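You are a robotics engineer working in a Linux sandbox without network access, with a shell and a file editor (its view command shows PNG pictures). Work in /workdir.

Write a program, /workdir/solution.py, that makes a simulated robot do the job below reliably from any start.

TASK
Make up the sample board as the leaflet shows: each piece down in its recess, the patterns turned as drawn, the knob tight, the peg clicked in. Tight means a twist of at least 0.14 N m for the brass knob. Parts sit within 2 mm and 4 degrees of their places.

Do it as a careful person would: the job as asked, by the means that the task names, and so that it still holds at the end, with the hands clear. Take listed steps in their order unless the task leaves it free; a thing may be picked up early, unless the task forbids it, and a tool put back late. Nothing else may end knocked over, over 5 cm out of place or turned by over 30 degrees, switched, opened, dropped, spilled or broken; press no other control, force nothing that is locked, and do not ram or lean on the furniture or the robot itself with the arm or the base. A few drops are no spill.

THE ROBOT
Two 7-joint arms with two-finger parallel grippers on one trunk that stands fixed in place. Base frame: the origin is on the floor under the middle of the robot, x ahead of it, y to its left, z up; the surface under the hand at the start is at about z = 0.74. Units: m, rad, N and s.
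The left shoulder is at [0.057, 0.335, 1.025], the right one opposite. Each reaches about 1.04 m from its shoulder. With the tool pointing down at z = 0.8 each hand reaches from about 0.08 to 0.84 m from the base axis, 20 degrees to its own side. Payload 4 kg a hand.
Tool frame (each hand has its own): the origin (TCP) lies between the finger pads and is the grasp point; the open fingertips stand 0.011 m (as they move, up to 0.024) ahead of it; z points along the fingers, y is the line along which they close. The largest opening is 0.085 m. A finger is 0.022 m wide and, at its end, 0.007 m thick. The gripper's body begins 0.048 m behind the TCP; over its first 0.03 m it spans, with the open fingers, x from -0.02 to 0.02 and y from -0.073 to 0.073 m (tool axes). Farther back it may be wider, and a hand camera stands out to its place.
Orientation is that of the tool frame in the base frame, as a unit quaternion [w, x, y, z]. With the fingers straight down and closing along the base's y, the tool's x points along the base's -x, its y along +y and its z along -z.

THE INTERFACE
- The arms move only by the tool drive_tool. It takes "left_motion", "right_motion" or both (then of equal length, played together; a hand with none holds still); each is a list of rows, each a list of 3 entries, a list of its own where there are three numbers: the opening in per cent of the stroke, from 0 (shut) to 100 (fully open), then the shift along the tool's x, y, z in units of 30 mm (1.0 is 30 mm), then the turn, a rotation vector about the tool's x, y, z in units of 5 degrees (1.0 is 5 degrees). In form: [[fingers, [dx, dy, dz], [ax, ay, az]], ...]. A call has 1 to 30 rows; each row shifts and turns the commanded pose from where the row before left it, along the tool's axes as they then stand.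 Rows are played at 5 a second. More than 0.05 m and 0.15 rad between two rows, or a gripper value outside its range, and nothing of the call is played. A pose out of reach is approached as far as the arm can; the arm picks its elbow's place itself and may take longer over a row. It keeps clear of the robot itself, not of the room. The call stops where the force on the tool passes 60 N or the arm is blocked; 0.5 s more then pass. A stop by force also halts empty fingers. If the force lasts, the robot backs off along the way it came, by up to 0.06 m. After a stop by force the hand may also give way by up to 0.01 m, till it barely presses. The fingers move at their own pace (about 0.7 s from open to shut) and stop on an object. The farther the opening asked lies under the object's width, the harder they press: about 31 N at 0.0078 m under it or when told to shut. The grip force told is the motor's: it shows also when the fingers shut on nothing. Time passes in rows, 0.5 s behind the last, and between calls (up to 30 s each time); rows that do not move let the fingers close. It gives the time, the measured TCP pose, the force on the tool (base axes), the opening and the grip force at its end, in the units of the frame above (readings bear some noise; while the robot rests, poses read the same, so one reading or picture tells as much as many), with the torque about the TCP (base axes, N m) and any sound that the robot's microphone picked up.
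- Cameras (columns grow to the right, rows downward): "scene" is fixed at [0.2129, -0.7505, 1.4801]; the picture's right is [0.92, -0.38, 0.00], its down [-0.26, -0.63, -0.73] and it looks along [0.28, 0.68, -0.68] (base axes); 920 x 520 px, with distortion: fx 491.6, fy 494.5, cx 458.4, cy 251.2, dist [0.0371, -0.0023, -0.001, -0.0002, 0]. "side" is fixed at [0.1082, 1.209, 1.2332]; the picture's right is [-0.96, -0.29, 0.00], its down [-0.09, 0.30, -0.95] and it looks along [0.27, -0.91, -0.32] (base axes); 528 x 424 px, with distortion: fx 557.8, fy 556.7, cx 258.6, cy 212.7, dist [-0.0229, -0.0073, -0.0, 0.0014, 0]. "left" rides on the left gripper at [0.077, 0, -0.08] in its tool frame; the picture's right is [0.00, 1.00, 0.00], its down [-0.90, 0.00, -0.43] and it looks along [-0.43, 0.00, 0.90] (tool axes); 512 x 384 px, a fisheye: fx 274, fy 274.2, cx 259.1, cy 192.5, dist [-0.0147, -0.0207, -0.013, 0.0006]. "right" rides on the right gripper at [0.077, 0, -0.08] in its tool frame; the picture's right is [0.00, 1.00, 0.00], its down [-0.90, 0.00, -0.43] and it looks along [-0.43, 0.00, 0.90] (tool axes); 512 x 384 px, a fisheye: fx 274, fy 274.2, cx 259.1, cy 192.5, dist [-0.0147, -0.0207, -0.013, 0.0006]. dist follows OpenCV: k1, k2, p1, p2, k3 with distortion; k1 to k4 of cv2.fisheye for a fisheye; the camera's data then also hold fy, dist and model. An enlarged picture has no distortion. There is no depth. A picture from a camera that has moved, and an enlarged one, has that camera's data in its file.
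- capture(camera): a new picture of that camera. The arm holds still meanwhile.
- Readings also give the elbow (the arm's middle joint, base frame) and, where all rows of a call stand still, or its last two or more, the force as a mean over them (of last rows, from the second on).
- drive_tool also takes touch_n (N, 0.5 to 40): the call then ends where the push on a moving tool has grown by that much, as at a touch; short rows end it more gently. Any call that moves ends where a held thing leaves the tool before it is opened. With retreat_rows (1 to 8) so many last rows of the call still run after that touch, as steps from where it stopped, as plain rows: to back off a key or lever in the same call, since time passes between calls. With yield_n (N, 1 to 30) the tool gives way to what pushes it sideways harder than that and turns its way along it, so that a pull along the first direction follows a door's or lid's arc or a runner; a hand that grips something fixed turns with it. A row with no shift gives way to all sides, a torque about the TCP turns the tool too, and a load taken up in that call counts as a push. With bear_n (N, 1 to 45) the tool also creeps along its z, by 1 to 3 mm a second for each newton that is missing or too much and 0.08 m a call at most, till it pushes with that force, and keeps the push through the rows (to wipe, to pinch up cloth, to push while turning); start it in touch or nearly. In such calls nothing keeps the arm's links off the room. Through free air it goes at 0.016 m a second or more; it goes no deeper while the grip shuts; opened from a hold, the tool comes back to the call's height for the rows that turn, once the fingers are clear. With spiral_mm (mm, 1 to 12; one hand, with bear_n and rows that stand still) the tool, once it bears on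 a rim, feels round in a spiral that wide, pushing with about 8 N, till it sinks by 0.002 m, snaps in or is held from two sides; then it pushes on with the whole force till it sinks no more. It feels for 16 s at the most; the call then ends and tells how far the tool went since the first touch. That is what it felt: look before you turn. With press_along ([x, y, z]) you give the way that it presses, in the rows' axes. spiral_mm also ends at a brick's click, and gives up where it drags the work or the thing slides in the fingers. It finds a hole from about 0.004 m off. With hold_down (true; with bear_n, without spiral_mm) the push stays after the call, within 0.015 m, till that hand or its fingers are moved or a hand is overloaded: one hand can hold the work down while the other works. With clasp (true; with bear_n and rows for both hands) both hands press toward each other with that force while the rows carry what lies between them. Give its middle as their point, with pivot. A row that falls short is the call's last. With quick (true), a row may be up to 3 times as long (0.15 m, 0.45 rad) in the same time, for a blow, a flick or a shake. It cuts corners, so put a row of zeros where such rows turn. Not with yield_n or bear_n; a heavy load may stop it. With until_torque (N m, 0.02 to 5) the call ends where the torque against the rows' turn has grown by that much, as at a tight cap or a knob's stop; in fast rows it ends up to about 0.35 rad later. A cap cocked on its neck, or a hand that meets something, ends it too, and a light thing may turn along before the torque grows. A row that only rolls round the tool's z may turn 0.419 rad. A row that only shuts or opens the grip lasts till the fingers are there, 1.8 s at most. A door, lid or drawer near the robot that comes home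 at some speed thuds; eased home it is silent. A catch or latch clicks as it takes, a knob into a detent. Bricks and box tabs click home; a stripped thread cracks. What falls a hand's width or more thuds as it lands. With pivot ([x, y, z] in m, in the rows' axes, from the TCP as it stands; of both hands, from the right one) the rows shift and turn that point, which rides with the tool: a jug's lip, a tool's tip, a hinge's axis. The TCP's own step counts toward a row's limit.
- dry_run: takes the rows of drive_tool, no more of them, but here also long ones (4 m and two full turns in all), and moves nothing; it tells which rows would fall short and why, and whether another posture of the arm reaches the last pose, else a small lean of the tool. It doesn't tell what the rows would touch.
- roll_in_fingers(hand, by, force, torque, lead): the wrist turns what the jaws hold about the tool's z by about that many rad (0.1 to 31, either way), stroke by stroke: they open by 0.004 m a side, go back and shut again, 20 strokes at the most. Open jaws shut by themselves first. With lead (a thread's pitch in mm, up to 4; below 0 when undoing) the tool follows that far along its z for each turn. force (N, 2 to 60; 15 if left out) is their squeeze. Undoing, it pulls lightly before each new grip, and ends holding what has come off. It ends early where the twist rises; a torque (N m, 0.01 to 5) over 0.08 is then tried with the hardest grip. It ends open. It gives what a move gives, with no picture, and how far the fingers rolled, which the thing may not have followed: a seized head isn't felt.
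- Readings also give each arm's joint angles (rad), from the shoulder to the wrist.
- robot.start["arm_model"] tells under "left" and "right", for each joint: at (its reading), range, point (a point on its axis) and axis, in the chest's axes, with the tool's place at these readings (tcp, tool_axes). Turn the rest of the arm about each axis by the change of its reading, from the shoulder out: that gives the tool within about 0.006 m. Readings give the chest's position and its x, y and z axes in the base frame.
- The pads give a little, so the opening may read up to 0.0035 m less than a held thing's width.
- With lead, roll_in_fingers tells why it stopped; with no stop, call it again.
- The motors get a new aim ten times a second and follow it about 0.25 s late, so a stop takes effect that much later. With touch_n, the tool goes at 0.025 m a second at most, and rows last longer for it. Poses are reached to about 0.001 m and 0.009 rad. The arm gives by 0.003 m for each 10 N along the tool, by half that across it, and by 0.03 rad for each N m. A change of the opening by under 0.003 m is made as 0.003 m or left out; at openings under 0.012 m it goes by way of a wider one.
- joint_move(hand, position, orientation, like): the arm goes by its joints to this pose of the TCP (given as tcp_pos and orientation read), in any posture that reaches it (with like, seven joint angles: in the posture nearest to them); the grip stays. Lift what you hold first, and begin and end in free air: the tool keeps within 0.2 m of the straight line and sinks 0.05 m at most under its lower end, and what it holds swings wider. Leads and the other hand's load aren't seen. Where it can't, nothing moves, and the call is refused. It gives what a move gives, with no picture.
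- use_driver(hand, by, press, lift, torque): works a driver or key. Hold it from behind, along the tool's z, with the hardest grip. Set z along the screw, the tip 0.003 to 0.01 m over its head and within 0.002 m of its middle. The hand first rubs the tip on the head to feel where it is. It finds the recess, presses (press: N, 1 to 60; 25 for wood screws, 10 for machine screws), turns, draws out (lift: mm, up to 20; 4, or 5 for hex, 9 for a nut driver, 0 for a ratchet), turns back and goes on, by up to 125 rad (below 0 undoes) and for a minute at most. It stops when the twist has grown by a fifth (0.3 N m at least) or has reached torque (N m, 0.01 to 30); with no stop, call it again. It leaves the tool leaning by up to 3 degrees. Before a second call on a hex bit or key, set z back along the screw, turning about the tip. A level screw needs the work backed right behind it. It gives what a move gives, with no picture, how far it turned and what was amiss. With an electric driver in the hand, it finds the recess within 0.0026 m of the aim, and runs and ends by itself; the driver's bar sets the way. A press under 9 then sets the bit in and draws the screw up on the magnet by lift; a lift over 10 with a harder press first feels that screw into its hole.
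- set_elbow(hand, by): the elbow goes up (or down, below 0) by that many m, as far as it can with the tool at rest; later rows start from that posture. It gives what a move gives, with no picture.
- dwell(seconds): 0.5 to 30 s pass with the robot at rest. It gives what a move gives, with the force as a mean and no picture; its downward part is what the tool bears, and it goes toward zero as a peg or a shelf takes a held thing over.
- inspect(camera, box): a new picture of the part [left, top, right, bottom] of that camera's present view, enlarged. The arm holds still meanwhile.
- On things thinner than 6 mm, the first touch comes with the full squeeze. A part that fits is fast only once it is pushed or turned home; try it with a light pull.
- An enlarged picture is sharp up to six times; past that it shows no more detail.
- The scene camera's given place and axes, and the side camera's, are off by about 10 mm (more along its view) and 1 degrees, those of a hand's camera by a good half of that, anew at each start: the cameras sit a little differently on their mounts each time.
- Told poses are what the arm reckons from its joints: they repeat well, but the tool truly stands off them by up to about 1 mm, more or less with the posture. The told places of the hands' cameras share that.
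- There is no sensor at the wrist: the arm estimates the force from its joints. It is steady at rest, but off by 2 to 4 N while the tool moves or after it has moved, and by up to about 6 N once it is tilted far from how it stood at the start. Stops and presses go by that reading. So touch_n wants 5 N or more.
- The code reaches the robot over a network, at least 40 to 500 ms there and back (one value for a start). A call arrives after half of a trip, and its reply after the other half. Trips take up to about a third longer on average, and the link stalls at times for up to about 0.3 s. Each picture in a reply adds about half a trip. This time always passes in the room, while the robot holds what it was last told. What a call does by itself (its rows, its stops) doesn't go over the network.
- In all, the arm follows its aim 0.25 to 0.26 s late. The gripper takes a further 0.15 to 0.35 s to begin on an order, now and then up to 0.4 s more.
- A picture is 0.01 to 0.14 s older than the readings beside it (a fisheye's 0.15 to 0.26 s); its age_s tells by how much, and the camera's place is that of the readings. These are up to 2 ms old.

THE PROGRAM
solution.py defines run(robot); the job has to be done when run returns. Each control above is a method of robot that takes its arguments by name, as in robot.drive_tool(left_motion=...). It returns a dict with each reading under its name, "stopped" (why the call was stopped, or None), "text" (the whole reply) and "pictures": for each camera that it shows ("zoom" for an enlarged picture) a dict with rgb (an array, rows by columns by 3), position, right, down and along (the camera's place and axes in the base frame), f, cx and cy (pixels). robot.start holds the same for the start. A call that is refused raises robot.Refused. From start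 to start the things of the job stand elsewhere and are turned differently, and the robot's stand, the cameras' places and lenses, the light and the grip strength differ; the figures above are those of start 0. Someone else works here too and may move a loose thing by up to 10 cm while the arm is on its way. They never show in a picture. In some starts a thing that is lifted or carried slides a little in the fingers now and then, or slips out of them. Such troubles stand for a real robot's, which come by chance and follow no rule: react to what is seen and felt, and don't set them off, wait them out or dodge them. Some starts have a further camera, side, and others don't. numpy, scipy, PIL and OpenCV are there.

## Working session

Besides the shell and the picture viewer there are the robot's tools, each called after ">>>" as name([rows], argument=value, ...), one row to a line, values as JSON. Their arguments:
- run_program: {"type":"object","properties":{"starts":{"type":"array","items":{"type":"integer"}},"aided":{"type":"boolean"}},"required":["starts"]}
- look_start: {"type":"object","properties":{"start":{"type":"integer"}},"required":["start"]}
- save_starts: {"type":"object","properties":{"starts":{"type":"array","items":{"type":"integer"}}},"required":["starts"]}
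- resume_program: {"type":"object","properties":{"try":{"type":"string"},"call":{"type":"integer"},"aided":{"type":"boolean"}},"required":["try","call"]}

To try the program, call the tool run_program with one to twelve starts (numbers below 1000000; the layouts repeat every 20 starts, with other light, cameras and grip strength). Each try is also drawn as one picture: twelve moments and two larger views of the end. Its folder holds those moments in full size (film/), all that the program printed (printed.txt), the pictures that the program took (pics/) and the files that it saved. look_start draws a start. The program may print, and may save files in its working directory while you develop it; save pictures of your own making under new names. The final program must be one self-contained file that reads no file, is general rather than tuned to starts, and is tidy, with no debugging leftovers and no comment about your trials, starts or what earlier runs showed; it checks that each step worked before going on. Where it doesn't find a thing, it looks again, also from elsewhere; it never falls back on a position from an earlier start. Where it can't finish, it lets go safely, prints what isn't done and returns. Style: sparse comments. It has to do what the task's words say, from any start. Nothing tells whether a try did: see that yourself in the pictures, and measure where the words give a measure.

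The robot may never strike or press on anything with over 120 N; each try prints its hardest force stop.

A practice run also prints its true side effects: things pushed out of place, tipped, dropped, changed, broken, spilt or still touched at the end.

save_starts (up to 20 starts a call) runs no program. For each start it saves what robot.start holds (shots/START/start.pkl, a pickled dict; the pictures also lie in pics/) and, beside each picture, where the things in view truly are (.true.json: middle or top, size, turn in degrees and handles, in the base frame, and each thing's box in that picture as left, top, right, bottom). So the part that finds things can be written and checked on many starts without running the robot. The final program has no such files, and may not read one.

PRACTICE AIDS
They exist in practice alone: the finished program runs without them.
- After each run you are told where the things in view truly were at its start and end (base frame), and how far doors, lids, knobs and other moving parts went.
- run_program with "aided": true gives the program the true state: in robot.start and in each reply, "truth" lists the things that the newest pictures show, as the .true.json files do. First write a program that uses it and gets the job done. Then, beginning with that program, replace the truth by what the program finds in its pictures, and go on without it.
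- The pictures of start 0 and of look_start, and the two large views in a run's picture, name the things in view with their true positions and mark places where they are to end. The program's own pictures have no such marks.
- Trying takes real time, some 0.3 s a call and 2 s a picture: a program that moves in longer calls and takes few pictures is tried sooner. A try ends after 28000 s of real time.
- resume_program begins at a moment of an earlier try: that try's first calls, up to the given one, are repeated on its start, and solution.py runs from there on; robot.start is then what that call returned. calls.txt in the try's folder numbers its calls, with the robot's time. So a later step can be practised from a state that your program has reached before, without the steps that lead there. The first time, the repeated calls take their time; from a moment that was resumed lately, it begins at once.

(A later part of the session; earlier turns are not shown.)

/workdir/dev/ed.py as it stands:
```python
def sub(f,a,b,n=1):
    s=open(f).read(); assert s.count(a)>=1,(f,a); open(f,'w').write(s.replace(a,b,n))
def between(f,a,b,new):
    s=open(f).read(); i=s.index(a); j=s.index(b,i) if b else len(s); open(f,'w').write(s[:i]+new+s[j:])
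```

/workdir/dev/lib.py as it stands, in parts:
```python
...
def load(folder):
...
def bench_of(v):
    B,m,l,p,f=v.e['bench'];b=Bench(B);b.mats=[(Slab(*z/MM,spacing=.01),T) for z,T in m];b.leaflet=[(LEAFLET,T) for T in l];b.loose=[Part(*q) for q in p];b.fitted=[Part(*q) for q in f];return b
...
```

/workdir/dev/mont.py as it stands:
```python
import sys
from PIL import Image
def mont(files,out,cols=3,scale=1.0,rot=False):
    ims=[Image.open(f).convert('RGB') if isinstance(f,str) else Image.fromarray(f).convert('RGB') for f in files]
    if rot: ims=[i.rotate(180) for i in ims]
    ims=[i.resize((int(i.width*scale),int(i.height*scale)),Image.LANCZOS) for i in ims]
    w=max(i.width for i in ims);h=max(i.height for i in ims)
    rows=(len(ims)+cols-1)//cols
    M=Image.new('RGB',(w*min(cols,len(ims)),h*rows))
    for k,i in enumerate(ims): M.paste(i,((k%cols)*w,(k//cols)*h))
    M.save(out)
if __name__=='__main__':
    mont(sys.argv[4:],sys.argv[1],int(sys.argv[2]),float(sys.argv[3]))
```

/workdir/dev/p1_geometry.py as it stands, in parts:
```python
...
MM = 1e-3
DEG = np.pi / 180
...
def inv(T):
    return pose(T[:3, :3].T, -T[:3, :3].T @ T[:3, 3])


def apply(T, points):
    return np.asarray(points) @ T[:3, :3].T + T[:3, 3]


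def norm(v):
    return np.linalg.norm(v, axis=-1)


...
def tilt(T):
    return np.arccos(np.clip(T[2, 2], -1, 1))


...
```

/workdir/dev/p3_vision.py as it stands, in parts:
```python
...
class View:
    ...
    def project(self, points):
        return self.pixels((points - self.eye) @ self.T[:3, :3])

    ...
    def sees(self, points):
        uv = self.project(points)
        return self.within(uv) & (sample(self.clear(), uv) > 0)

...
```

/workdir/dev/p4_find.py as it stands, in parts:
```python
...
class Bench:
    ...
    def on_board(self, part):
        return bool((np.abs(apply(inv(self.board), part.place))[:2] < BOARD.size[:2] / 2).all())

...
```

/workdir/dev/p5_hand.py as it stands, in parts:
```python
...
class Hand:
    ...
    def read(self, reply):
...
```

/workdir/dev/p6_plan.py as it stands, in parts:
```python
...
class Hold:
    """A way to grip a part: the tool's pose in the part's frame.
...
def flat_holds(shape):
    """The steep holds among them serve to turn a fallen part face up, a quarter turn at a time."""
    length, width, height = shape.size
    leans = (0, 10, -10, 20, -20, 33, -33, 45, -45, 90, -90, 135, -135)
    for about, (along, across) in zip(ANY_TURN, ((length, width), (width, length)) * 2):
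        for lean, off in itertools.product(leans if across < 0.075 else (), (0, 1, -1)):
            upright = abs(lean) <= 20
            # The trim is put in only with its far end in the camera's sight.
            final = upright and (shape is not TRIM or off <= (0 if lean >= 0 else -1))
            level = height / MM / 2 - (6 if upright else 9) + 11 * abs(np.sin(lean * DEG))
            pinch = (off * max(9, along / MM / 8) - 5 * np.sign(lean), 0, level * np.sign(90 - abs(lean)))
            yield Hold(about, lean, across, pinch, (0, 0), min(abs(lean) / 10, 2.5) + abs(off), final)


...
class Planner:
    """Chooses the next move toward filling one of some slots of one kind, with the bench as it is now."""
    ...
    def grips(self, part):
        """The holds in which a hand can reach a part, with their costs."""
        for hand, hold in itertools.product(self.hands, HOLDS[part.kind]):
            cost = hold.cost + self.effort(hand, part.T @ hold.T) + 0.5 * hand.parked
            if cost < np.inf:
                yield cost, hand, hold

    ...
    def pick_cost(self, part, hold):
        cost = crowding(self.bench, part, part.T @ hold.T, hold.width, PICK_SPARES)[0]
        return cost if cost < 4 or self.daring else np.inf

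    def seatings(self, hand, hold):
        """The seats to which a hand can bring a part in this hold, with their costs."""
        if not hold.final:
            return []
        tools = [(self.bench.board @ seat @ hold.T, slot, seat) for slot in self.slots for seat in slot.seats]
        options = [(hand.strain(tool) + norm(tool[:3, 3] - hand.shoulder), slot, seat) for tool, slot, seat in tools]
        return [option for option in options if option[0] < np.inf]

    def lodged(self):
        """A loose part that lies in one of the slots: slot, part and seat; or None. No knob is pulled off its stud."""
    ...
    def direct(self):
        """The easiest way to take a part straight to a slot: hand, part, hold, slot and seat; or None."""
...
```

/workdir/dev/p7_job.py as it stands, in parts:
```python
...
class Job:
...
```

View /tmp/a.png

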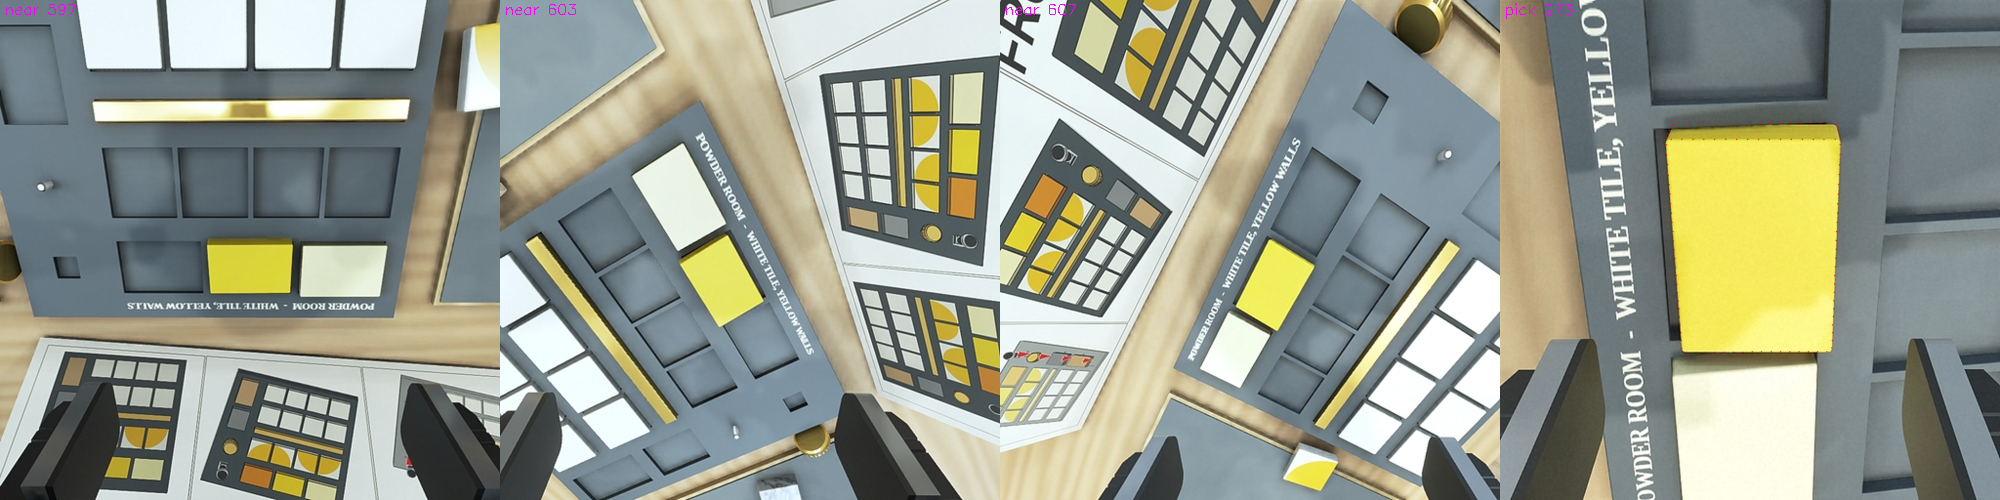

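```bash
cd /workdir/dev && cat p4_find.py
```

```text
# ---------------------------------------------------------------- what lies where

class Part:
    def __init__(self, kind, T):
        self.kind, self.shape, self.T = kind, SHAPES[kind], T
        self.flat = isinstance(self.shape, Slab)

    @property
    def place(self):
        return self.T[:3, 3]

    @property
    def face_up(self):
        return self.flat and tilt(self.T) < 50 * DEG

    def shows_in(self, views):
        """Whether the part's colours, and its pattern's turn, are seen where it is thought to be."""
        seen = identify(self.shape, self.T, views, self.kind) if self.face_up else self
        return seen is not None and seen.kind == self.kind and np.allclose(seen.T, self.T)

    def echoes(self, other, views):
        """Whether the two parts would look the same in all the views."""
        rays = [[unit(apply(part.T, part.shape.corners) - view.eye) for part in (self, other)] for view in views]
        return all(norm(a[:, None] - b).min(1).max() < 0.012 for a, b in rays)


def placed(parts):
    return [(part.shape, part.T) for part in parts]


class Plan:
    """The table as seen from straight above, pieced together from several views."""
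    step = 1.5 * MM

    def __init__(self, views, frame, half_x, half_y):
        self.frame, self.points = frame, raster(frame, half_x, half_y, self.step)
        self.lab, self.seen = mosaic(views, self.points)
        self.chroma = norm(self.lab[..., 1:])
        self.half = int(np.hypot(*self.seen.shape)) // 2

    def turned(self, image, yaw):
        R = turn(yaw * Z)[:2, :2]
        M = np.c_[R, np.array(self.seen.shape[::-1]) // 2 - R @ (self.half, self.half)]
        size = (2 * self.half + 1,) * 2
        return cv2.warpAffine(np.float32(image), M, size, flags=cv2.INTER_LINEAR | cv2.WARP_INVERSE_MAP)

    def pose_at(self, yaw, column, row):
        return self.frame @ turn(yaw * Z) @ shift((column - self.half) * self.step, (row - self.half) * self.step)

    def edges(self, yaws):
        """For each turn of the plan, the strength of the edges that run along its columns and along its rows."""
        valid = cv2.erode(np.uint8(self.seen), np.ones((7, 7), np.uint8))[..., None]
        blurred = cv2.GaussianBlur(self.lab, (0, 0), 0.7)
        gx, gy = (cv2.Scharr(blurred, -1, a, 1 - a, scale=1 / 32) * valid for a in (1, 0))
        tensor = np.dstack([(gx * gx - gy * gy).sum(2), 2 * (gx * gy).sum(2)])
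        for yaw in np.array(yaws) * DEG:
            g = self.turned(tensor @ compass(2 * yaw)[:2], yaw)
            g = np.sign(g) / (1 + 2.2 / np.sqrt(np.abs(g) + 1e-6))
            yield (yaw, cv2.GaussianBlur(cv2.dilate(g, np.ones((1, 3))), (5, 1), 1),
                   cv2.GaussianBlur(cv2.dilate(-g, np.ones((3, 1))), (1, 5), 1))

    def boards(self, yaws):
        """Places where edges follow the board's outline and recesses: (score, pose), the best first."""
        half = round(0.15 / self.step)
        lines = np.zeros((2, 2 * half + 1, 2 * half + 1), np.float32)
        for u, v, width, height in np.array(RECESSES + OUTLINE) * MM:
            (left, right), (low, high) = np.int32(np.round(
                (np.c_[[u, v]] + np.outer((width, height), (-0.5, 0.5))) / self.step + half))
            lines[0, low:high, [left, right]] = lines[1, [low, high], left:right] = 1
        found = []
        for yaw, *edges in self.edges(yaws):
            scores = [cv2.matchTemplate(np.maximum(e, 0), m, cv2.TM_CCOEFF) / m.sum() for e, m in zip(edges, lines)]
            _, score, _, (column, row) = cv2.minMaxLoc(sum(scores) / 2)
            found.append((score, self.pose_at(yaw, column + half, row + half)))
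        return sorted(found, key=lambda f: -f[0])

    def rectangles(self, shapes):
        """Places where edges outline one of the shapes: (score, shape, pose), the best first."""
        found = []
        for yaw, ends, sides in self.edges(range(0, 180, 3)):
            for shape in shapes:
                a, b = np.round(shape.size[:2] / self.step / 2).astype(int)
                end, side = cv2.blur(ends, (1, 2 * b - 1)), cv2.blur(sides, (2 * a - 1, 1))
                four = np.array([np.roll(end, a, 1), np.roll(end, -a, 1), np.roll(side, b, 0), np.roll(side, -b, 0)])
                score = (four.mean(0) + four.min(0)) / 2
                found += [(score[r, c], shape, self.pose_at(yaw, c, r))
                          for r, c in peaks_of(score, 0.45 if shape is TRIM else 0.3, 11)]
        kept = []
        for score, shape, T in sorted(found, key=lambda f: -f[0]):
            if not any(norm(K[:3, 3] - T[:3, 3]) < 0.02 and (s is shape or best > score + 0.15) for best, s, K in kept):
                kept.append((score, shape, T))
        return kept

    def blobs(self, radius, likely):
        """Places of a likely colour that differ from their surroundings all round, the plainest first."""
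        r = radius / self.step
        relief = norm(cv2.morphologyEx(self.lab, cv2.MORPH_GRADIENT, np.ones((3, 3))))
        look = cv2.GaussianBlur(np.dstack([self.lab, relief]), (0, 0), r / 8)
        score = np.min([norm(look - np.roll(look, np.int32(r * compass(a)[:2]), (0, 1)))
                        for a in np.arange(0, 360, 15) * DEG], axis=0)
        score *= cv2.erode(np.uint8(self.seen), np.ones((21, 21))) * likely(look)
        return [self.points[spot] for spot in peaks_of(score, 5, 2 * int(r / 2) + 1)]


def peaks_of(score, least, apart):
    spots = np.argwhere((score > least) & (score == cv2.dilate(score, np.ones((apart, apart)))))
    return sorted(map(tuple, spots), key=lambda spot: -score[spot])


def identify(shape, T, views, expected=None):
    """The flat part of this shape whose colours lie at T, or None. The expected kind is judged more leniently."""
    def mismatch(kind, lab):
        leeway = 1.5 if kind == expected else 1
        lab = np.median([view.renders(lab) for view in views if view.sees(T[None, :3, 3])[0]] or [lab], axis=0)
        return norm((colour - lab) / (8, leeway * (3 + 0.05 * lab[2]), leeway * (3 + 0.16 * lab[2])))

    points = raster(shift(z=shape.size[2] / 2), *(shape.size[:2] / 2 - 3 * MM), 1.5 * MM)
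    lab, seen = mosaic(views, apply(T, points))
    if seen.mean() < 0.4:
        return None
    lab, points = lab[seen], points[seen]
    kinds = [kind for kind in SHAPES if SHAPES[kind] is shape]
    colour = np.percentile(lab, 85 if kinds == [expected] else 50, axis=0)
    if kinds == ["trim"]:
        # Brass mirrors the lamps and shows in any warm shade.
        return Part("trim", T) if colour[2] > 7 else None
    if shape is PAINT and expected:
        kinds = [expected]
    if shape is TILE:
        contrasts = []
        for angle in ANY_TURN:
            disc = norm(points - apply(turn(angle * DEG * Z), TILE.size / 2)) < TILE.size[0]
            contrasts.append(lab[disc, 2].mean() - lab[~disc, 2].mean() if 0.05 < disc.mean() < 0.95 else 0)
        kinds = ["white tile"]
        if max(contrasts) > (5 if expected == "patterned tile" else 8):
            kinds, T = ["patterned tile"], T @ turn(ANY_TURN[np.argmax(contrasts)] * DEG * Z)
    faces = [(kind, COLOURS[kind]) for kind in kinds] + ([("", BACKS[shape])] if shape in BACKS else [])
    kind, lab = min(faces, key=lambda face: mismatch(*face) - 0.7 * (face[0] == expected))
    return Part(kind, T) if kind and mismatch(kind, lab) < 3.2 else None


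def paint_on(T, views):
    """Which paint sample lies exactly at T, or None. It is told by its sides, where the lamps leave no sheen."""
    pixels = []
    for view, out in itertools.product(views, (X, Y, -X, -Y)):
        side = apply(T, (out + np.linspace(-0.7, 0.7, 15)[:, None] * np.cross(Z, out)) * PAINT.size / 2)
        if unit(view.eye - side.mean(0)) @ T[:3, :3] @ out > 0.25:
            pixels += list((sample(view.rgb, view.project(side)) * view.gain)[view.sees(side)])
    red, *others = np.median(pixels or [(1, 1, 1)], axis=0)
    off, kind = min((norm((others / (red + 1) - shares) / (0.13, 0.23)), kind) for kind, shares in PAINTS.items())
    return kind if off < 1.2 else None


def recognise(shape, T, views):
    """The flat part that lies face up exactly at T, or None."""
    kind = paint_on(T, views) if shape is PAINT else None
    return identify(shape, T, views, kind) if kind or shape is not PAINT else None


def identify_fallen(kind, T, views):
    """The flat part at T, with its front told from its back by their tints; None if it does not look like one."""
    def tint(lab):
        return np.divide(lab[1:], lab[0] + 16)

    shape, vote = SHAPES[kind], 0
    upper = np.abs(T[2, :3]).argmax()
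    top = block(*[(-3, 3)] * 3) + np.eye(3)[upper] * np.sign(T[2, upper]) * shape.size / 2
    if np.median(mosaic(views, apply(T, top))[0][:, 0]) < 47 or shape is PAINT and paint_on(T, views) != kind:
        return None
    for view in views if shape in BACKS else ():
        side = unit(view.eye - T[:3, 3]) @ T[:3, 2]
        face = raster(T @ shift(z=np.sign(side) * shape.size[2] / 2), *(shape.size[:2] / 2 - 6 * MM), 2 * MM)
        seen = tint(np.median(sample(view.lab(), view.project(face)), axis=(0, 1)))
        vote += side ** 3 * (norm(seen - tint(BACKS[shape])) - min(norm(seen - tint(COLOURS[kind])), 0.2))
    part = Part(kind, T @ DOWN if (vote or T[2, 2]) < 0 else T)
    return recognise(shape, part.T, views) if part.face_up else part


def stances(kind):
    """The turns in which a part may have come to rest."""
    if kind in LYING:
        leans, spins = ((25, 45), (55, 24), (LYING[kind], 15), (120, 24), (150, 45)), (0,)
        yaws = range(0, 90, 18 if kind == "peg" else 90)
        level = [turn(yaw * DEG * Z) @ end for yaw in yaws for end in (np.eye(4), DOWN)]
    else:
        leans, spins = ((25, 20), (50, 15), (70, 15), (90, 14)), (0,) if SHAPES[kind] is TILE else (0, 90)
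        level = [turn(yaw * DEG * Z) for yaw in range(0, 180, 8)]
    return level + [turn(yaw * DEG * Z) @ turn(-lean * DEG * Y) @ turn(spin * DEG * Z)
                    for lean, step in leans for yaw in range(0, 360, step) for spin in spins]


def jiggled(T, by, angle):
    return [T] + [T @ shift(0, y) @ turn(a * Z) for y in (-by, by) for a in (-angle, angle)]


class Bench:
    """What is known of the table: the board, the mats, the leaflet and the parts."""

    def __init__(self, board):
        self.board, self.mats, self.leaflet = board, [], []
        self.loose, self.fitted = [], []

    @property
    def table(self):
        return self.board[2, 3] - BOARD_HEIGHT

    def parts(self, but=None):
        return [part for part in self.loose + self.fitted if part is not but]

    def solids(self, but=None):
        fixed = [(BOARD, self.board), (STUD, self.board @ STUD_PLACE)] + self.mats + self.leaflet
        return fixed + placed(self.parts(but))

    def on_board(self, part):
        return bool((np.abs(apply(inv(self.board), part.place))[:2] < BOARD.size[:2] / 2).all())

    def floor(self, points, parts=()):
        """The height of what lies under each point."""
        board = BOARD.heights(self.board, points) - RECESS_DEPTH * RIMS.contain(apply(inv(self.board), points))
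        others = [shape.heights(T, points) for shape, T in self.mats + placed(parts)]
        return np.max([board] + others, axis=0).clip(self.table)

    def rests(self, shape, T, parts):
        """The poses in which a slab could lie still at about T."""
        level = shift(*T[:3, 3]) @ turn(heading(T[:3, 0]) * Z)
        under = raster(level, *(shape.size[:2] / 2 - 2 * MM), 2 * MM).reshape(-1, 3)
        under[:, 2] = self.floor(under, [p for p in parts if norm(p.place - T[:3, 3]) < 0.13])
        planes = ConvexHull(np.vstack([under, under * (1, 1, 0)])).equations
        planes = planes[planes[:, 2] > 0.5]
        probes = T[:3, 3] + np.array([0 * X] + [6 * MM * compass(a) for a in np.arange(0, 360, 45) * DEG])
        tops = -(probes[:, :2] @ planes[:, :2].T + planes[:, 3]) / planes[:, 2]
        poses = []
        for index in tops.argmin(1):
            up = planes[index, :3]
            if all(up @ P[:3, 2] < np.cos(4 * DEG) for P in poses):
                P = nudged(T, np.r_[0, 0, tops[0, index] + shape.size[2] / 2 / up[2] - T[2, 3], swing(T[:3, 2], up)])
                poses.append(P)
        return poses

    def settle(self, shape, guesses, views, parts):
        """The pose of a slab that lies near the guesses; one in which it could rest is preferred."""
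        T, support = best_fit(shape, guesses, views)
        resting = best_fit(shape, self.rests(shape, T, parts), views, (4, 3, 2), slack=RESTING)
        return resting if resting[1] > support - 0.12 else (T, support - 0.12)

    def marks(self):
        """The edges by which the board is known: its outline and the recesses that are still empty."""
        filled = [apply(inv(self.board), part.place)[:2] / MM for part in self.fitted]
        return Rims([r for r in RECESSES if all(norm(place - r[:2]) > 10 for place in filled)], OUTLINE)

    def find_board(self, view, span, angle):
        """Seeks the board within a span and an angle of where it was; returns its pose in this view and its support."""
        matches = Plan([view], self.board, span + 0.15, span + 0.15).boards(range(-angle, angle + 1, 2))
        slack = (0.02, 0.02, 1 * MM, 0.004, 0.004, 0.1) if self.fitted else (0.02, 0.02, 0.02, 0.02, 0.02, 0.1)
        fits = [fit(self.marks(), T, [view], (6, 4, 3, 2, 1.5, 1), slack,
                    [(part.shape, T @ inv(self.board) @ part.T) for part in self.fitted]) for _, T in matches[:3]]
        return max(fits, key=lambda f: f[1])

    def move_board(self, seen):
        board = shift(*seen[:2, 3], self.board[2, 3]) @ turn(heading(seen[:3, 0]) * Z)
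        if norm(apply(board, BOARD.corners) - apply(self.board, BOARD.corners)).max() > 4 * MM:
            for part in filter(self.on_board, self.parts()):
                part.T = board @ inv(self.board) @ part.T
            self.board = board

    def find_leaflet(self, plan, views):
        paper = (plan.chroma < 14) & (plan.lab[..., 0] > 52) & (apply(inv(self.board), plan.points)[..., 1] > 0.13)
        width = round(LEAFLET.size[0] / plan.step)
        template = np.pad(np.ones((14, width), np.float32), ((14, 0), (30, 30)), constant_values=-1)
        matches = []
        for yaw in np.arange(-30, 31, 2) * DEG:
            _, score, _, (c, r) = cv2.minMaxLoc(cv2.matchTemplate(plan.turned(paper, yaw), template, cv2.TM_CCORR))
            matches.append((score / (14 * width), plan.pose_at(yaw, c + 30 + width / 2, r + 14)))
        score, foot = max(matches, key=lambda m: m[0])
        if score > 0.4:
            guess = foot @ shift(z=-14 * MM) @ turn(60 * DEG * X) @ shift(y=LEAFLET.size[1] / 2)
            self.leaflet = [(LEAFLET, fit(LEAFLET, guess, views, (16, 10, 6, 4), LEVEL)[0])]

    def find_mats(self, plan, boards):
        beside = np.min([BOARD.distance(apply(inv(T), plan.points)) for T in boards], axis=0) > 8 * MM
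        grey = np.uint8(plan.seen & beside & (plan.chroma < 11) & (abs(plan.lab[..., 0] - 43) < 15))
        grey = cv2.morphologyEx(grey, cv2.MORPH_OPEN, np.ones((7, 7)))
        count, labels, stats, _ = cv2.connectedComponentsWithStats(grey)
        self.mats = []
        for label in range(1, count):
            if stats[label, cv2.CC_STAT_AREA] * plan.step ** 2 < 0.025:
                continue
            points = plan.points[labels == label][::3]
            boxes = [(np.percentile(apply(turn(-yaw * Z), points)[:, :2], (0.7, 99.3), axis=0), yaw)
                     for yaw in np.arange(0, 90, 0.5) * DEG]
            box, yaw = min(boxes, key=lambda b: np.ptp(b[0], axis=0).sum())
            size = np.ptp(box, axis=0) / MM + 12
            if 200 < size.min() and size.max() < 360:
                T = turn(yaw * Z) @ shift(*box.mean(0), self.table + MAT_HEIGHT / 2)
                self.mats.append((Slab(*size, MAT_HEIGHT / MM, spacing=0.01), T))

    def taken(self, shape, T, parts, margin=-1 * MM):
        """Whether the shape would lie within one of the parts, or behind the leaflet."""
        middle = apply(T, np.vstack([np.zeros(3), 0.5 * slab(*shape.size / MM)]))
        for sheet, S in self.leaflet:
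            x, _, z = apply(inv(S), (*T[:2, 3], self.table))
            if z < 0 and abs(x) < sheet.size[0] / 2:
                return True
        return any(p.shape.distance(apply(inv(p.T), middle)).min() < margin for p in parts)

    def nearest(self, views, place):
        seeing = [v for v in views if v.sees(place[None])[0]]
        for sheet, S in self.leaflet:
            seeing = [v for v in seeing if not sheet.hides(apply(inv(S), v.eye), apply(inv(S), [place]))[0]]
        return sorted(seeing or views, key=lambda v: norm(v.eye - place))[:5]

    def refind(self, part, view):
        """Brings a loose part's pose up to date, or forgets the part if it is no longer there."""
        others = self.parts(but=part)
        if part.face_up:
            T, support = self.settle(part.shape, [part.T], [view], others)
        else:
            T, support = best_fit(part.shape, [part.T], [view], slack=(0.01, 0.01, 1 * MM, 0.03, 0.03, 0.1))
        note(' refind', support, (T - part.T)[:3, 3] / MM, tilt(part.T) / DEG, tilt(T) / DEG); keep(fit=T)  #D
        part.T, doubles = T, self.fitted + [other for other in others if other.kind == part.kind]
        if support < 0.45 or not part.shows_in([view]) or self.taken(part.shape, T, doubles, -3 * MM):
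            self.loose.remove(part)
        return part in self.loose

    def board_in(self, view, others):
        """The board's pose as this view shows it, and its support."""
        slack = (3 * MM, 3 * MM, 1 * MM, 0.004, 0.004, 0.01)
        return fit(self.marks(), self.board, [view], (4, 3, 2, 1.5, 1, 1), slack, others + placed(self.parts()))

    def missing(self):
        kinds = [kind for step in STEPS for kind, *_ in step]
        for part in self.parts():
            kinds.remove(part.kind)
        return kinds

    def find_slabs(self, plans, views):
        """Forgets the flat parts that are gone and adds those of the missing ones that the views show."""
        for part in self.loose[:]:
            seeing = [v for v in views if v.sees(apply(part.T, part.shape.corners)).all()]
            if seeing and not part.shows_in(seeing):
                self.loose.remove(part)
        known, found = self.parts(), []
        shapes = {SHAPES[kind] for kind in self.missing() if kind not in LYING}
        for score, shape, T in itertools.chain(*(plan.rectangles(shapes) for plan in plans if shapes)):
            T = T @ shift(z=-6 * MM)
            if not self.taken(shape, T, known) and identify(shape, T, views):
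                near = self.nearest(views, T[:3, 3])
                guesses = [T] if score > 0.7 and shape.size[0] < 0.1 else jiggled(T, 4 * MM, 3 * DEG)
                T, support = self.settle(shape, guesses, near, known)
                part = recognise(shape, T, near)
                stacked = any(p.shape.heights(p.T, T[None, :3, 3])[0] for p in known)
                least = 0.63 if stacked else 0.55 if shape is TRIM else max(0.35, 0.8 - score)
                if part and support > least and T[2, 3] > self.table and not any(part.echoes(p, near) for p in known):
                    found.append((support + score, part))
        for _, part in sorted(found, key=lambda f: -f[0]):
            if part.kind in self.missing() and not self.taken(part.shape, part.T, self.parts()):
                note('  found', part.kind, part.place / MM, tilt(part.T) / DEG)  #D
                self.loose.append(part)

    def find_in_any_stance(self, kind, place, views, span=0.02):
        """The part near a place, however it has come to rest, and its support; or None and 0."""
        shape, known = SHAPES[kind], self.parts()
        under = self.floor(raster(shift(*place), span, span, 5 * MM).reshape(-1, 3), known)
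        floors = np.unique(np.percentile(under, (5, 50, 95), method="nearest").round(3))
        scans = [scan(shape, shift(*place[:2], floor - lowest([(shape, T)])) @ T, views, span)
                 for floor in floors for T in stances(kind)]
        starts = (T for T, _ in sorted(scans, key=lambda s: -s[1]) if not self.taken(shape, T, known, -3 * MM))
        fits = [fit(shape, T, views, (5, 4, 3, 2.5, 2, 1.5, 1.5, 1.2)) for T in itertools.islice(starts, 12)]
        for T, support in sorted(fits, key=lambda f: -f[1]):
            sunk = max(0, self.table - lowest([(shape, T)]))
            T = shift(z=sunk) @ T
            part = Part(kind, T) if kind in LYING else identify_fallen(kind, T, views)
            if part and part.kind == kind and sunk < 7 * MM and not self.taken(shape, T, known, -3 * MM):
                return part, support
        return None, 0.0

    def leads(self, kind, plan, views):
        """Where the knob, the peg or a fallen part may be, the likeliest place first."""
        tests = {"peg": lambda lab: lab[..., 0] < 30, "knob": lambda lab: lab[..., 2] > 12}
        places = plan.blobs(0.032 if kind in LYING else 0.045, tests.get(kind, lambda lab: lab[..., 0] > 20))
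        places = [p for p in places if not self.taken(STUD, shift(*p), self.loose, 10 * MM)]
        places.sort(key=lambda p: self.taken(STUD, shift(*p), self.fitted, 3 * MM) or p[0] < self.board[0, 3] - 0.2)
        fits = []
        for rank, place in enumerate(places[:12]):
            near = self.nearest(views, place)
            part, support = self.find_in_any_stance(kind, place, near)
            if part:
                fits.append((part, support - 0.04 * min(rank, 6) + 0.08 * min(len(near), 3)))
        fits.sort(key=lambda f: -f[1])
        note('  leads', kind, [(p.place / MM, round(tilt(p.T) / DEG), round(float(s), 2)) for p, s in fits])  #D
        return [part.place for part, _ in fits[:3]]
```

```bash
cd /workdir/dev && grep -l "Planner(" t*.py x*.py | tail -5; cat $(grep -l "Planner(" t*.py | sort -V | tail -1); cat p3_vision.py
```

```text
t30.py
t31.py
t36.py
x2.py
exec(open('lib.py').read())
class R: pass
V,_=load('/workdir/runs/011_start13');v=min(V,key=lambda v:abs(v.e['time']-425));b=bench_of(v)
r=R(); r.start=pickle.load(open(f'/workdir/shots/13/start.pkl','rb'))
job=Job(r);P=Planner(b,job.hands,[job.steps[2][3]],True)
part=[p for p in b.loose if p.kind=='peg'][0]
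print(part.T)
for c,h,hold in sorted(P.grips('peg',part.T),key=lambda g:g[0]):
    print(round(c,2),h.name,hold.lean,hold.cost,P.pick_cost(part,hold),(part.T@hold.T)[:3,1:3].T.ravel(), P.detour(part,[(0,h,hold)]) and tilt(P.detour(part,[(0,h,hold)])[2]))
# ---------------------------------------------------------------- pictures

class View:
    """A picture, its camera, and the solids (the hand's own fingers) that stand in it."""

    def __init__(self, picture, gain=1.0):
        axes = np.column_stack([picture[k] for k in ("right", "down", "along")])
        self.T = pose(Rotation.from_matrix(axes).as_matrix(), picture["position"])
        self.tool, self.blockers, self.gain = None, [], gain
        self.rgb = np.asarray(picture["rgb"], np.uint8)
        self.f = picture["f"]
        self.focal = np.array([self.f, picture.get("fy", self.f)])
        self.centre = np.array([picture["cx"], picture["cy"]])
        self.model, self.dist = picture.get("model"), picture.get("dist")
        self.extent = np.array(self.rgb.shape[1::-1])
        self.cache = {}

    @property
    def eye(self):
        return self.T[:3, 3]

    def pixels(self, local):
        """Pixels of points given in the camera's own frame."""
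        xy, depth = local[..., :2], np.maximum(local[..., 2], 1e-4)
        radius = norm(xy) + 1e-12
        out = radius / depth
        if self.model == "fisheye":
            angle = np.arctan(out)
            out = np.where(angle < 1.0, angle * np.polyval([*self.dist[::-1], 1], angle ** 2), 9.0)
        elif self.model:
            out = out * np.polyval([self.dist[1], self.dist[0], 1], np.minimum(out, 1.5) ** 2)
        return xy * (out / radius)[..., None] * self.focal + self.centre

    def project(self, points):
        return self.pixels((points - self.eye) @ self.T[:3, :3])

    def within(self, uv, margin=2):
        return ((uv > margin) & (uv < self.extent - 1 - margin)).all(-1)

    def outline(self, solids):
        mask = np.zeros(self.rgb.shape[:2], np.uint8)
        for solid, T in solids:
            for part in solid.parts:
                points = apply(T, part)
                if ((points - self.eye) @ self.T[:3, 2]).min() > 5 * MM:
                    hull = cv2.convexHull(np.round(self.project(points) * 4).astype(np.int32))
                    cv2.fillConvexPoly(mask, hull, 1, shift=2)
        return mask

    def clear(self):
        """1 where the hand itself is not in the picture."""
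        if "clear" not in self.cache:
            grow = 2 * int(self.f * 0.008) + 3
            self.cache["clear"] = 1 - cv2.dilate(self.outline(self.blockers), np.ones((grow, grow), np.uint8))
        return self.cache["clear"]

    def sees(self, points):
        uv = self.project(points)
        return self.within(uv) & (sample(self.clear(), uv) > 0)

    def lab(self):
        if "lab" not in self.cache:
            self.cache["lab"] = cv2.cvtColor(np.float32(self.rgb * self.gain / 255), cv2.COLOR_RGB2Lab)
        return self.cache["lab"]

    def renders(self, lab):
        """How a colour comes out in this picture, which may be overexposed."""
        rgb = cv2.cvtColor(np.float32([[lab]]), cv2.COLOR_Lab2RGB)
        return cv2.cvtColor(np.float32(np.minimum(rgb, self.gain)), cv2.COLOR_RGB2Lab)[0, 0]

    def gradients(self, level):
        """Channels: the colour gradient at twice its angle (2), and the lightness gradient (2)."""
        if level not in self.cache:
            blurred = cv2.GaussianBlur(self.lab(), (0, 0), 0.7 * 2 ** level)
            gx, gy = (cv2.Scharr(blurred, -1, a, 1 - a, scale=1.6 ** level / 32) for a in (1, 0))
            self.cache[level] = np.dstack([(gx * gx - gy * gy).sum(2), 2 * (gx * gy).sum(2), gx[..., 0], gy[..., 0]])
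        return self.cache[level]


def sample(image, uv):
    grid = np.asarray(uv, np.float32).reshape(len(uv), -1, 2)
    return cv2.remap(image, grid, None, cv2.INTER_LINEAR).reshape(uv.shape[:-1] + image.shape[2:])


def raster(T, half_x, half_y, step):
    """Points of a grid in the plane z = 0 of T; rows run along its y, columns along its x."""
    xs, ys = (np.arange(-round(h / step), round(h / step) + 1) * step for h in (half_x, half_y))
    return apply(T, np.dstack(np.meshgrid(xs, ys, [0.0])))


def mosaic(views, points):
    """The median colour of the points over the views, and whether each is seen at all."""
    layers = np.full((len(views),) + points.shape, np.inf, np.float32)
    for layer, view in zip(layers, views):
        seen = view.sees(points)
        layer[seen] = sample(view.lab(), view.project(points))[seen]
    count = np.isfinite(layers).sum(0)
    layers.sort(axis=0)
    middle = np.take_along_axis(layers, np.stack([np.maximum(count - 1, 0) // 2, count // 2]), 0).mean(0)
    return np.float32(np.where(count > 0, middle, 0)), count[..., 0] > 0


def match_edges(shape, T, view, reach, others):
    """Looks across each visible model edge for a picture edge: Jacobian rows, offsets (m), strengths (0 to 1)."""
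    points, tangents = shape.edges(apply(inv(T), view.eye))
    points, tangents = apply(T, points), tangents @ T[:3, :3].T
    keep = view.sees(points) if len(points) else np.zeros(0, bool)
    for solid, place in others:
        back = inv(place)
        keep[keep] = ~solid.hides(apply(back, view.eye), apply(back, points[keep]), margin=reach)
    points, tangents = points[keep], tangents[keep]
    if len(points) < 6:
        return np.zeros((0, 6)), np.zeros(0), np.zeros(0)
    across = np.cross(unit(points - view.eye), tangents)
    weight = norm(across)
    across = unit(across)
    uv = view.project(points)
    along = unit(view.project(points + 1e-4 * tangents) - uv)
    normal = along[:, ::-1] * (1, -1)
    scale = ((view.project(points + 1e-4 * across) - uv) * normal).sum(1) / 1e-4
    normal *= np.sign(scale)[:, None]
    scale = np.abs(scale) + 1e-6
    span = max(reach * np.median(scale), 2.5)
    steps = np.linspace(-span, span, 21)
    level = int(np.clip(np.log2(span / 5), 0, 2))
    g = sample(view.gradients(level), uv[:, None] + normal[:, None] * steps[:, None])
    nx, ny = normal[:, :1], normal[:, 1:]
    if shape.lit_outside:
        response = 4 * np.maximum(g[..., 2] * nx + g[..., 3] * ny, 0)
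    else:
        response = np.sqrt(np.maximum(g[..., 0] * (nx * nx - ny * ny) + g[..., 1] * 2 * nx * ny, 0))
    before, middle, after = response[:, :-2], response[:, 1:-1], response[:, 2:]
    peaks = (middle >= before) * (middle > after) * middle
    best = (np.arange(len(points)), (peaks / (peaks + 10) * (1 - 0.5 * (steps[1:-1] / span) ** 2)).argmax(1))
    strength = peaks ** 2 / (peaks ** 2 + 2.0 ** 2)
    bend = np.minimum(before[best] + after[best] - 2 * middle[best], -1e-6)
    found = steps[1:-1][best[1]] + np.clip((before[best] - after[best]) / (2 * bend), -0.5, 0.5) * span / 10
    jacobian = np.hstack([across, np.cross(points - T[:3, 3], across)])
    long_enough = weight > 0.3
    return jacobian[long_enough], (found / scale)[long_enough], strength[best][long_enough]


FREE = (0.02, 0.02, 0.02, 0.5, 0.5, 0.5)
RESTING = (0.02, 0.02, 1 * MM, 0.02, 0.02, 0.5)
LEVEL = (0.02, 0.02, 1e-5, 1e-4, 1e-4, 0.5)


def fit(shape, start, views, reaches, slack=FREE, others=(), axes=np.eye(4)):
    """Pulls a shape's edges onto the pictures' edges; returns its pose and the share of edges found.

    reaches: how far (mm) to look for an edge in each round.
    slack: how far the pose is expected to lie from start, along and about the given axes."""
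    T, total, support = start, np.zeros(6 + 3 * len(views)), 0.0
    # Each picture may be off by a little, the more so the farther the shape lies from the hand.
    doubt = [1e-5 if len(views) == 1 else 0.3 * MM + 0.004 * norm(v.tool[:3, 3] - T[:3, 3]) for v in views]
    prior = np.diag(1 / np.r_[slack, np.repeat(doubt, 3)])
    prior[:6, :6] = prior[:6, :6] @ np.kron(np.eye(2), axes[:3, :3].T)
    prior = prior.T @ prior
    for reach in np.array(reaches) * MM:
        matches = [match_edges(shape, shift(*off) @ T, view, reach, others)
                   for view, off in zip(views, total[6:].reshape(-1, 3))]
        J, offset, strength = map(np.concatenate, zip(*matches))
        if len(offset) < 15:
            return start, 0.0
        J = np.hstack([J, block_diag(*[m[0][:, :3] for m in matches])])
        step = np.zeros(len(total))
        for width in (0.6 * reach, 0.35 * reach, 0.25 * reach):
            w = strength / (1 + ((offset - J @ step) / width) ** 2) ** 2 / (3 * width) ** 2
            step = np.linalg.solve((J.T * w) @ J + prior, (J.T * w) @ offset - prior @ total)
        T, total = nudged(T, step[:6]), total + step
        support = np.mean(strength * np.exp(-0.5 * ((offset - J @ step) / max(0.6 * MM, 0.4 * reach)) ** 2))
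    return T, support


def best_fit(shape, starts, views, rough=(6, 4, 3), fine=(2, 1.5, 1.2), slack=FREE, others=(), axes=None):
    """Fits each contour from every start and follows up the best few; returns a pose and its support."""
    def attempt(contour, T, reaches):
        along = turn(heading(T[:3, 0]) * Z) if axes is None else axes
        narrow = np.minimum(slack, (1, 1, 1, 0.05 if shape.size[1] < 0.02 else 1, 1, 1))
        return (*fit(contour, T, views, reaches, narrow, others, along), contour)

    fits = sorted((attempt(contour, T, rough) for contour in shape.contours for T in starts), key=lambda f: -f[1])
    fits = [attempt(contour, T, fine) for T, _, contour in fits[:4]]
    rated = [(T, (2 * support + fit(shape, T, views, fine[-1:], (1e-5,) * 6, others)[1]) / 3) for T, support, _ in fits]
    return max(rated, key=lambda f: f[1])


def scan(shape, T, views, span):
    """Slides a shape level about T to where the pictures' edges follow it best; returns that pose and a score."""
    moves = raster(np.eye(4), span, span, 2 * MM).reshape(-1, 3)
    score = np.zeros(len(moves))
    for view in views:
        points, tangents = shape.edges(apply(inv(T), view.eye))
        uv, ahead = (view.project(apply(T, (points + step * tangents)[::3])) for step in (0, 1e-4))
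        ax, ay = unit(ahead - uv).T
        level = int(np.clip(np.log2(2 * MM * view.f / norm(T[:3, 3] - view.eye)), 0, 3))
        g = sample(view.gradients(level), uv + (view.project(T[:3, 3] + moves) - view.project(T[:3, 3]))[:, None])
        response = np.sqrt(np.maximum(g[..., 0] * (ay * ay - ax * ax) - g[..., 1] * 2 * ax * ay, 0))
        score += (response / (response + 2.5)).mean(1) / len(views)
    return shift(*moves[score.argmax()]) @ T, score.max()
```

```bash
cd /workdir/dev && export OMP_NUM_THREADS=1 OPENBLAS_NUM_THREADS=1 && cat > t69.py <<'EOF'
exec(open('lib.py').read())
class R: pass
V,_=load('/workdir/runs/027_start147');v=min(V,key=lambda v:abs(v.e['time']-766));b=bench_of(v)
r=R(); r.start=pickle.load(open(f'/workdir/shots/7/start.pkl','rb'))
job=Job(r);P=Planner(b,job.hands,[job.steps[1][1]],True)
for t in (766,973):
    v=min(V,key=lambda v:abs(v.e['time']-t));b=bench_of(v);P=Planner(b,job.hands,[job.steps[1][1]],True)
    part=[p for p in b.loose if p.kind=='yellow sample'][0]
    print(t,apply(inv(b.board),part.place)/MM,tilt(part.T)/DEG,[(p.kind,(apply(inv(b.board),p.place)/MM).round()) for p in b.loose if b.on_board(p)])
    print('lodged',P.lodged())
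    for c,h,hold in sorted(P.grips(part),key=lambda g:g[0])[:12]:
        print(round(c,2),h.name,hold.lean,hold.cost,round(hold.width/MM),P.pick_cost(part,hold),len(P.seatings(h,hold)))
    print(P.direct())
EOF
python3 t69.py
```

```text
766 [-29.73 100.6    2.87] 9.022720789740672 [('yellow sample', array([-30., 101.,   3.]))]
lodged None
0.57 right 0 0.0 60 inf 2
0.59 right 0 0.0 40 inf 2
0.59 right 0 0.0 40 inf 2
0.82 right 0 0.0 60 inf 2
1.0 right 10 1.0 60 inf 2
1.0 left -10 1.0 60 inf 1
1.0 left 10 1.0 60 inf 1
1.16 right -10 1.0 60 inf 2
1.29 right 10 1.0 40 inf 2
1.29 right -10 1.0 40 inf 2
1.3 right 0 1.0 60 inf 2
1.47 right 0 1.0 40 inf 2
None
973 [-29.92  99.77   4.33] 7.439385416515624 [('yellow sample', array([-30., 100.,   4.]))]
lodged None
0.3 right 0 0.0 60 inf 2
0.33 right 0 0.0 40 0.0 2
0.33 right 0 0.0 40 0.0 2
0.51 right 0 0.0 60 inf 2
1.01 left 10 1.0 60 inf 1
1.01 left -10 1.0 60 inf 1
1.01 right 10 1.0 60 inf 2
1.07 right 0 1.0 60 inf 2
1.09 right -10 1.0 60 inf 2
1.14 left 0 0.0 60 inf 2
1.16 left 0 0.0 60 inf 2
1.2 right 0 1.0 40 0.0 2
(<__main__.Hand object at 0x7fc645381f90>, <__main__.Part object at 0x7fc64539b770>, <__main__.Hold object at 0x7fc6452f96a0>, <__main__.Slot object at 0x7fc645ab7e30>, array([[-1.  , -0.  ,  0.  , -0.03],
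       [ 0.  , -1.  ,  0.  ,  0.1 ],
       [ 0.  ,  0.  ,  1.  ,  0.  ],
       [ 0.  ,  0.  ,  0.  ,  1.  ]]))
```

```bash
cd /workdir/dev && export OMP_NUM_THREADS=1 OPENBLAS_NUM_THREADS=1 && python3 - <<'EOF'
from ed import *
sub('p6_plan.py','''        for lean, off in itertools.product(leans if across < 0.075 else (), (0, 1, -1)):
''','''        if across > 0.075:
            continue
        # A shallow hold, for a part that has sunk into a recess on one side.
        yield Hold(about, 0, across, (0, 0, height / MM / 2 - 3.8), (0, 0), 5, True)
        for lean, off in itertools.product(leans, (0, 1, -1)):
''')
EOF
sed -i 's/\[:12\]:/[:0]:/; s/print(P.direct())/d=P.direct();print(d and (d[0].name,d[2].cost,d[2].width,P.pick_cost(part,d[2])))/' t69.py; python3 t69.py; cd ../runs/027_start143; cat printed.txt; grep -n -E "missing|TROUBLE|seek|locate|leads|found patt" notes.txt | cut -c1-260
```

```text
766 [-29.73 100.6    2.87] 9.022720789740672 [('yellow sample', array([-30., 101.,   3.]))]
lodged None
None
973 [-29.92  99.77   4.33] 7.439385416515624 [('yellow sample', array([-30., 100.,   4.]))]
lodged None
('right', 0.0, np.float64(0.03975), 0.0)
Setback: the board has been moved
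The sample board is made up.
sim 1272 cpu 200
1:    5 seek 0.83 [ 84.4 -61.   -1.6]
6:   64 TROUBLE the board has been moved
7:   67 seek 0.77 [18.9  8.9  0.7]
12:  106   found patterned tile [542.5 167.  755.9] 0.15
13:  106   found patterned tile [ 514.3 -309.2  756.4] 0.28
26:  106   leads peg [(array([742.9, 137.4, 759.2]), 1, 0.76), (array([ 441.1, -706. ,  761.7]), 31, 0.34), (array([ 349.7, -205.9,  760.3]), 9, 0.3), (array([ 441.1, -707.1,  761. ]), 31, 0.28), (array([268.5, 165.3, 751.8]), 89, 0.23), (array([282.2,  78. , 
27:  149   locate peg 0.76 [741.7 137.8 759.6] 0.07 [-1.2  0.4  0.4]
28:  149   leads knob [(array([ 780.4, -261.2,  753.4]), 179, 0.73), (array([ 536.1, -367.5,  765.3]), 23, 0.45), (array([699.6, 406. , 757.3]), 41, 0.44), (array([ 525.5, -518.2,  757.3]), 18, 0.32), (array([740.3, -78.5, 776.6]), 116, 0.29), (array([ 496.7, 
29:  176   locate knob 0.79 [ 780.5 -261.2  754. ] 179.50 [0.1 0.  0.6]
30:  176   leads patterned tile [(array([ 542.3, -373. ,  757.4]), 1, 1.01), (array([703.8, 398.4, 752.3]), 7, 0.56), (array([498.3, 375.1, 763.3]), 101, 0.51), (array([ 501.5, -205.8,  765.7]), 91, 0.48), (array([ 462.4, -235.6,  770.4]), 89, 0.44), (array([ 
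31:  200   locate patterned tile 0.87 [ 542.6 -373.6  755. ] 0.21 [ 0.3 -0.6 -2.4]
32:  200   leads patterned tile [(array([703.8, 398.4, 752.3]), 7, 0.6), (array([498.3, 375.1, 763.3]), 101, 0.55), (array([ 501.5, -205.8,  765.7]), 91, 0.48), (array([ 424.4, -476.9,  770.8]), 88, 0.48), (array([ 462.4, -235.6,  770.4]), 89, 0.44), (array([ 
33:  237   locate patterned tile 0.20 [524.1 376.6 771.2] 75.19 [25.8  1.4  7.9]
34:  252 missing ['patterned tile']
101:  486 seek 0.84 [-0.1  0.5  0.1]
144:  628 seek 0.80 [-1.  -0.1  0.1]
145:  668   leads patterned tile [(array([443.6, 143. , 766.1]), 73, 0.48), (array([ 454.4, -486.5,  762.6]), 54, 0.43), (array([574.3, 386.7, 771.7]), 95, 0.36), (array([719.4, 324.2, 777.3]), 108, 0.33), (array([ 442.7, -733.9,  762.2]), 52, 0.32), (array([7
146:  705   locate patterned tile 0.26 [449.4 139.6 763. ] 54.26 [ 5.8 -3.3 -3.1]
147:  735   locate patterned tile 0.25 [565.6 396.3 768.5] 70.74 [-8.7  9.6 -3.2]
148:  735 missing ['patterned tile']
149:  741 seek 0.84 [-0.7 -0.4  0.3]
150:  786   leads patterned tile [(array([703. , 397.3, 749.4]), 3, 0.7), (array([450.1, 141.4, 763.9]), 51, 0.59), (array([ 896. , -268.4,  767.8]), 94, 0.56), (array([ 423.8, -346.7,  771.7]), 86, 0.39), (array([463.7, 388.6, 771.1]), 91, 0.39), (array([ 723
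151:  821   locate patterned tile 0.88 [701.1 397.2 752.8] 13.37 [-1.8 -0.1  3.4]
152:  821 missing []
160:  847 seek 0.83 [-0.5  0.1  0. ]
181:  922   locate knob 0.78 [ 573.1 -291.9  765.4] 89.82 [-2.3  0.8  0.3]
188:  954   locate knob 0.89 [ 495.1 -293.2  764.8] 0.09 [-0.3 -0.5  0.4]
207: 1210   locate peg 0.74 [654.4 168.9 769. ] 0.18 [-0.5 -1.1  0.9]
217: 1254 seek 0.80 [-0.3 -0.2 -0.1]
```

```bash
cd /workdir/dev && export OMP_NUM_THREADS=1 OPENBLAS_NUM_THREADS=1 && cat > t70.py <<'EOF'
exec(open('lib.py').read())
V,_=load('/workdir/runs/027_start143')
P=np.array([.7011,.3972,.7528]);ims=[]
for v in V:
    if v.e['time']<850 and v.sees(P[None])[0]:
        c=v.project(P);w=int(v.f*.12/norm(v.eye-P))
        im=cv2.resize(cv2.getRectSubPix(v.rgb,(w,w),(float(c[0]),float(c[1]))),(240,240),interpolation=cv2.INTER_CUBIC)
        cv2.putText(im,'%s %.0f'%(v.e['tag'],v.e['time']),(4,14),0,.5,(255,0,255));ims.append(im)
print(len(ims))
while len(ims)%7: ims.append(ims[0]*0)
cv2.imwrite('/tmp/a.png',np.vstack([np.hstack(ims[i:i+7]) for i in range(0,len(ims),7)])[...,::-1])
EOF
python3 t70.py
```

```text
26
```

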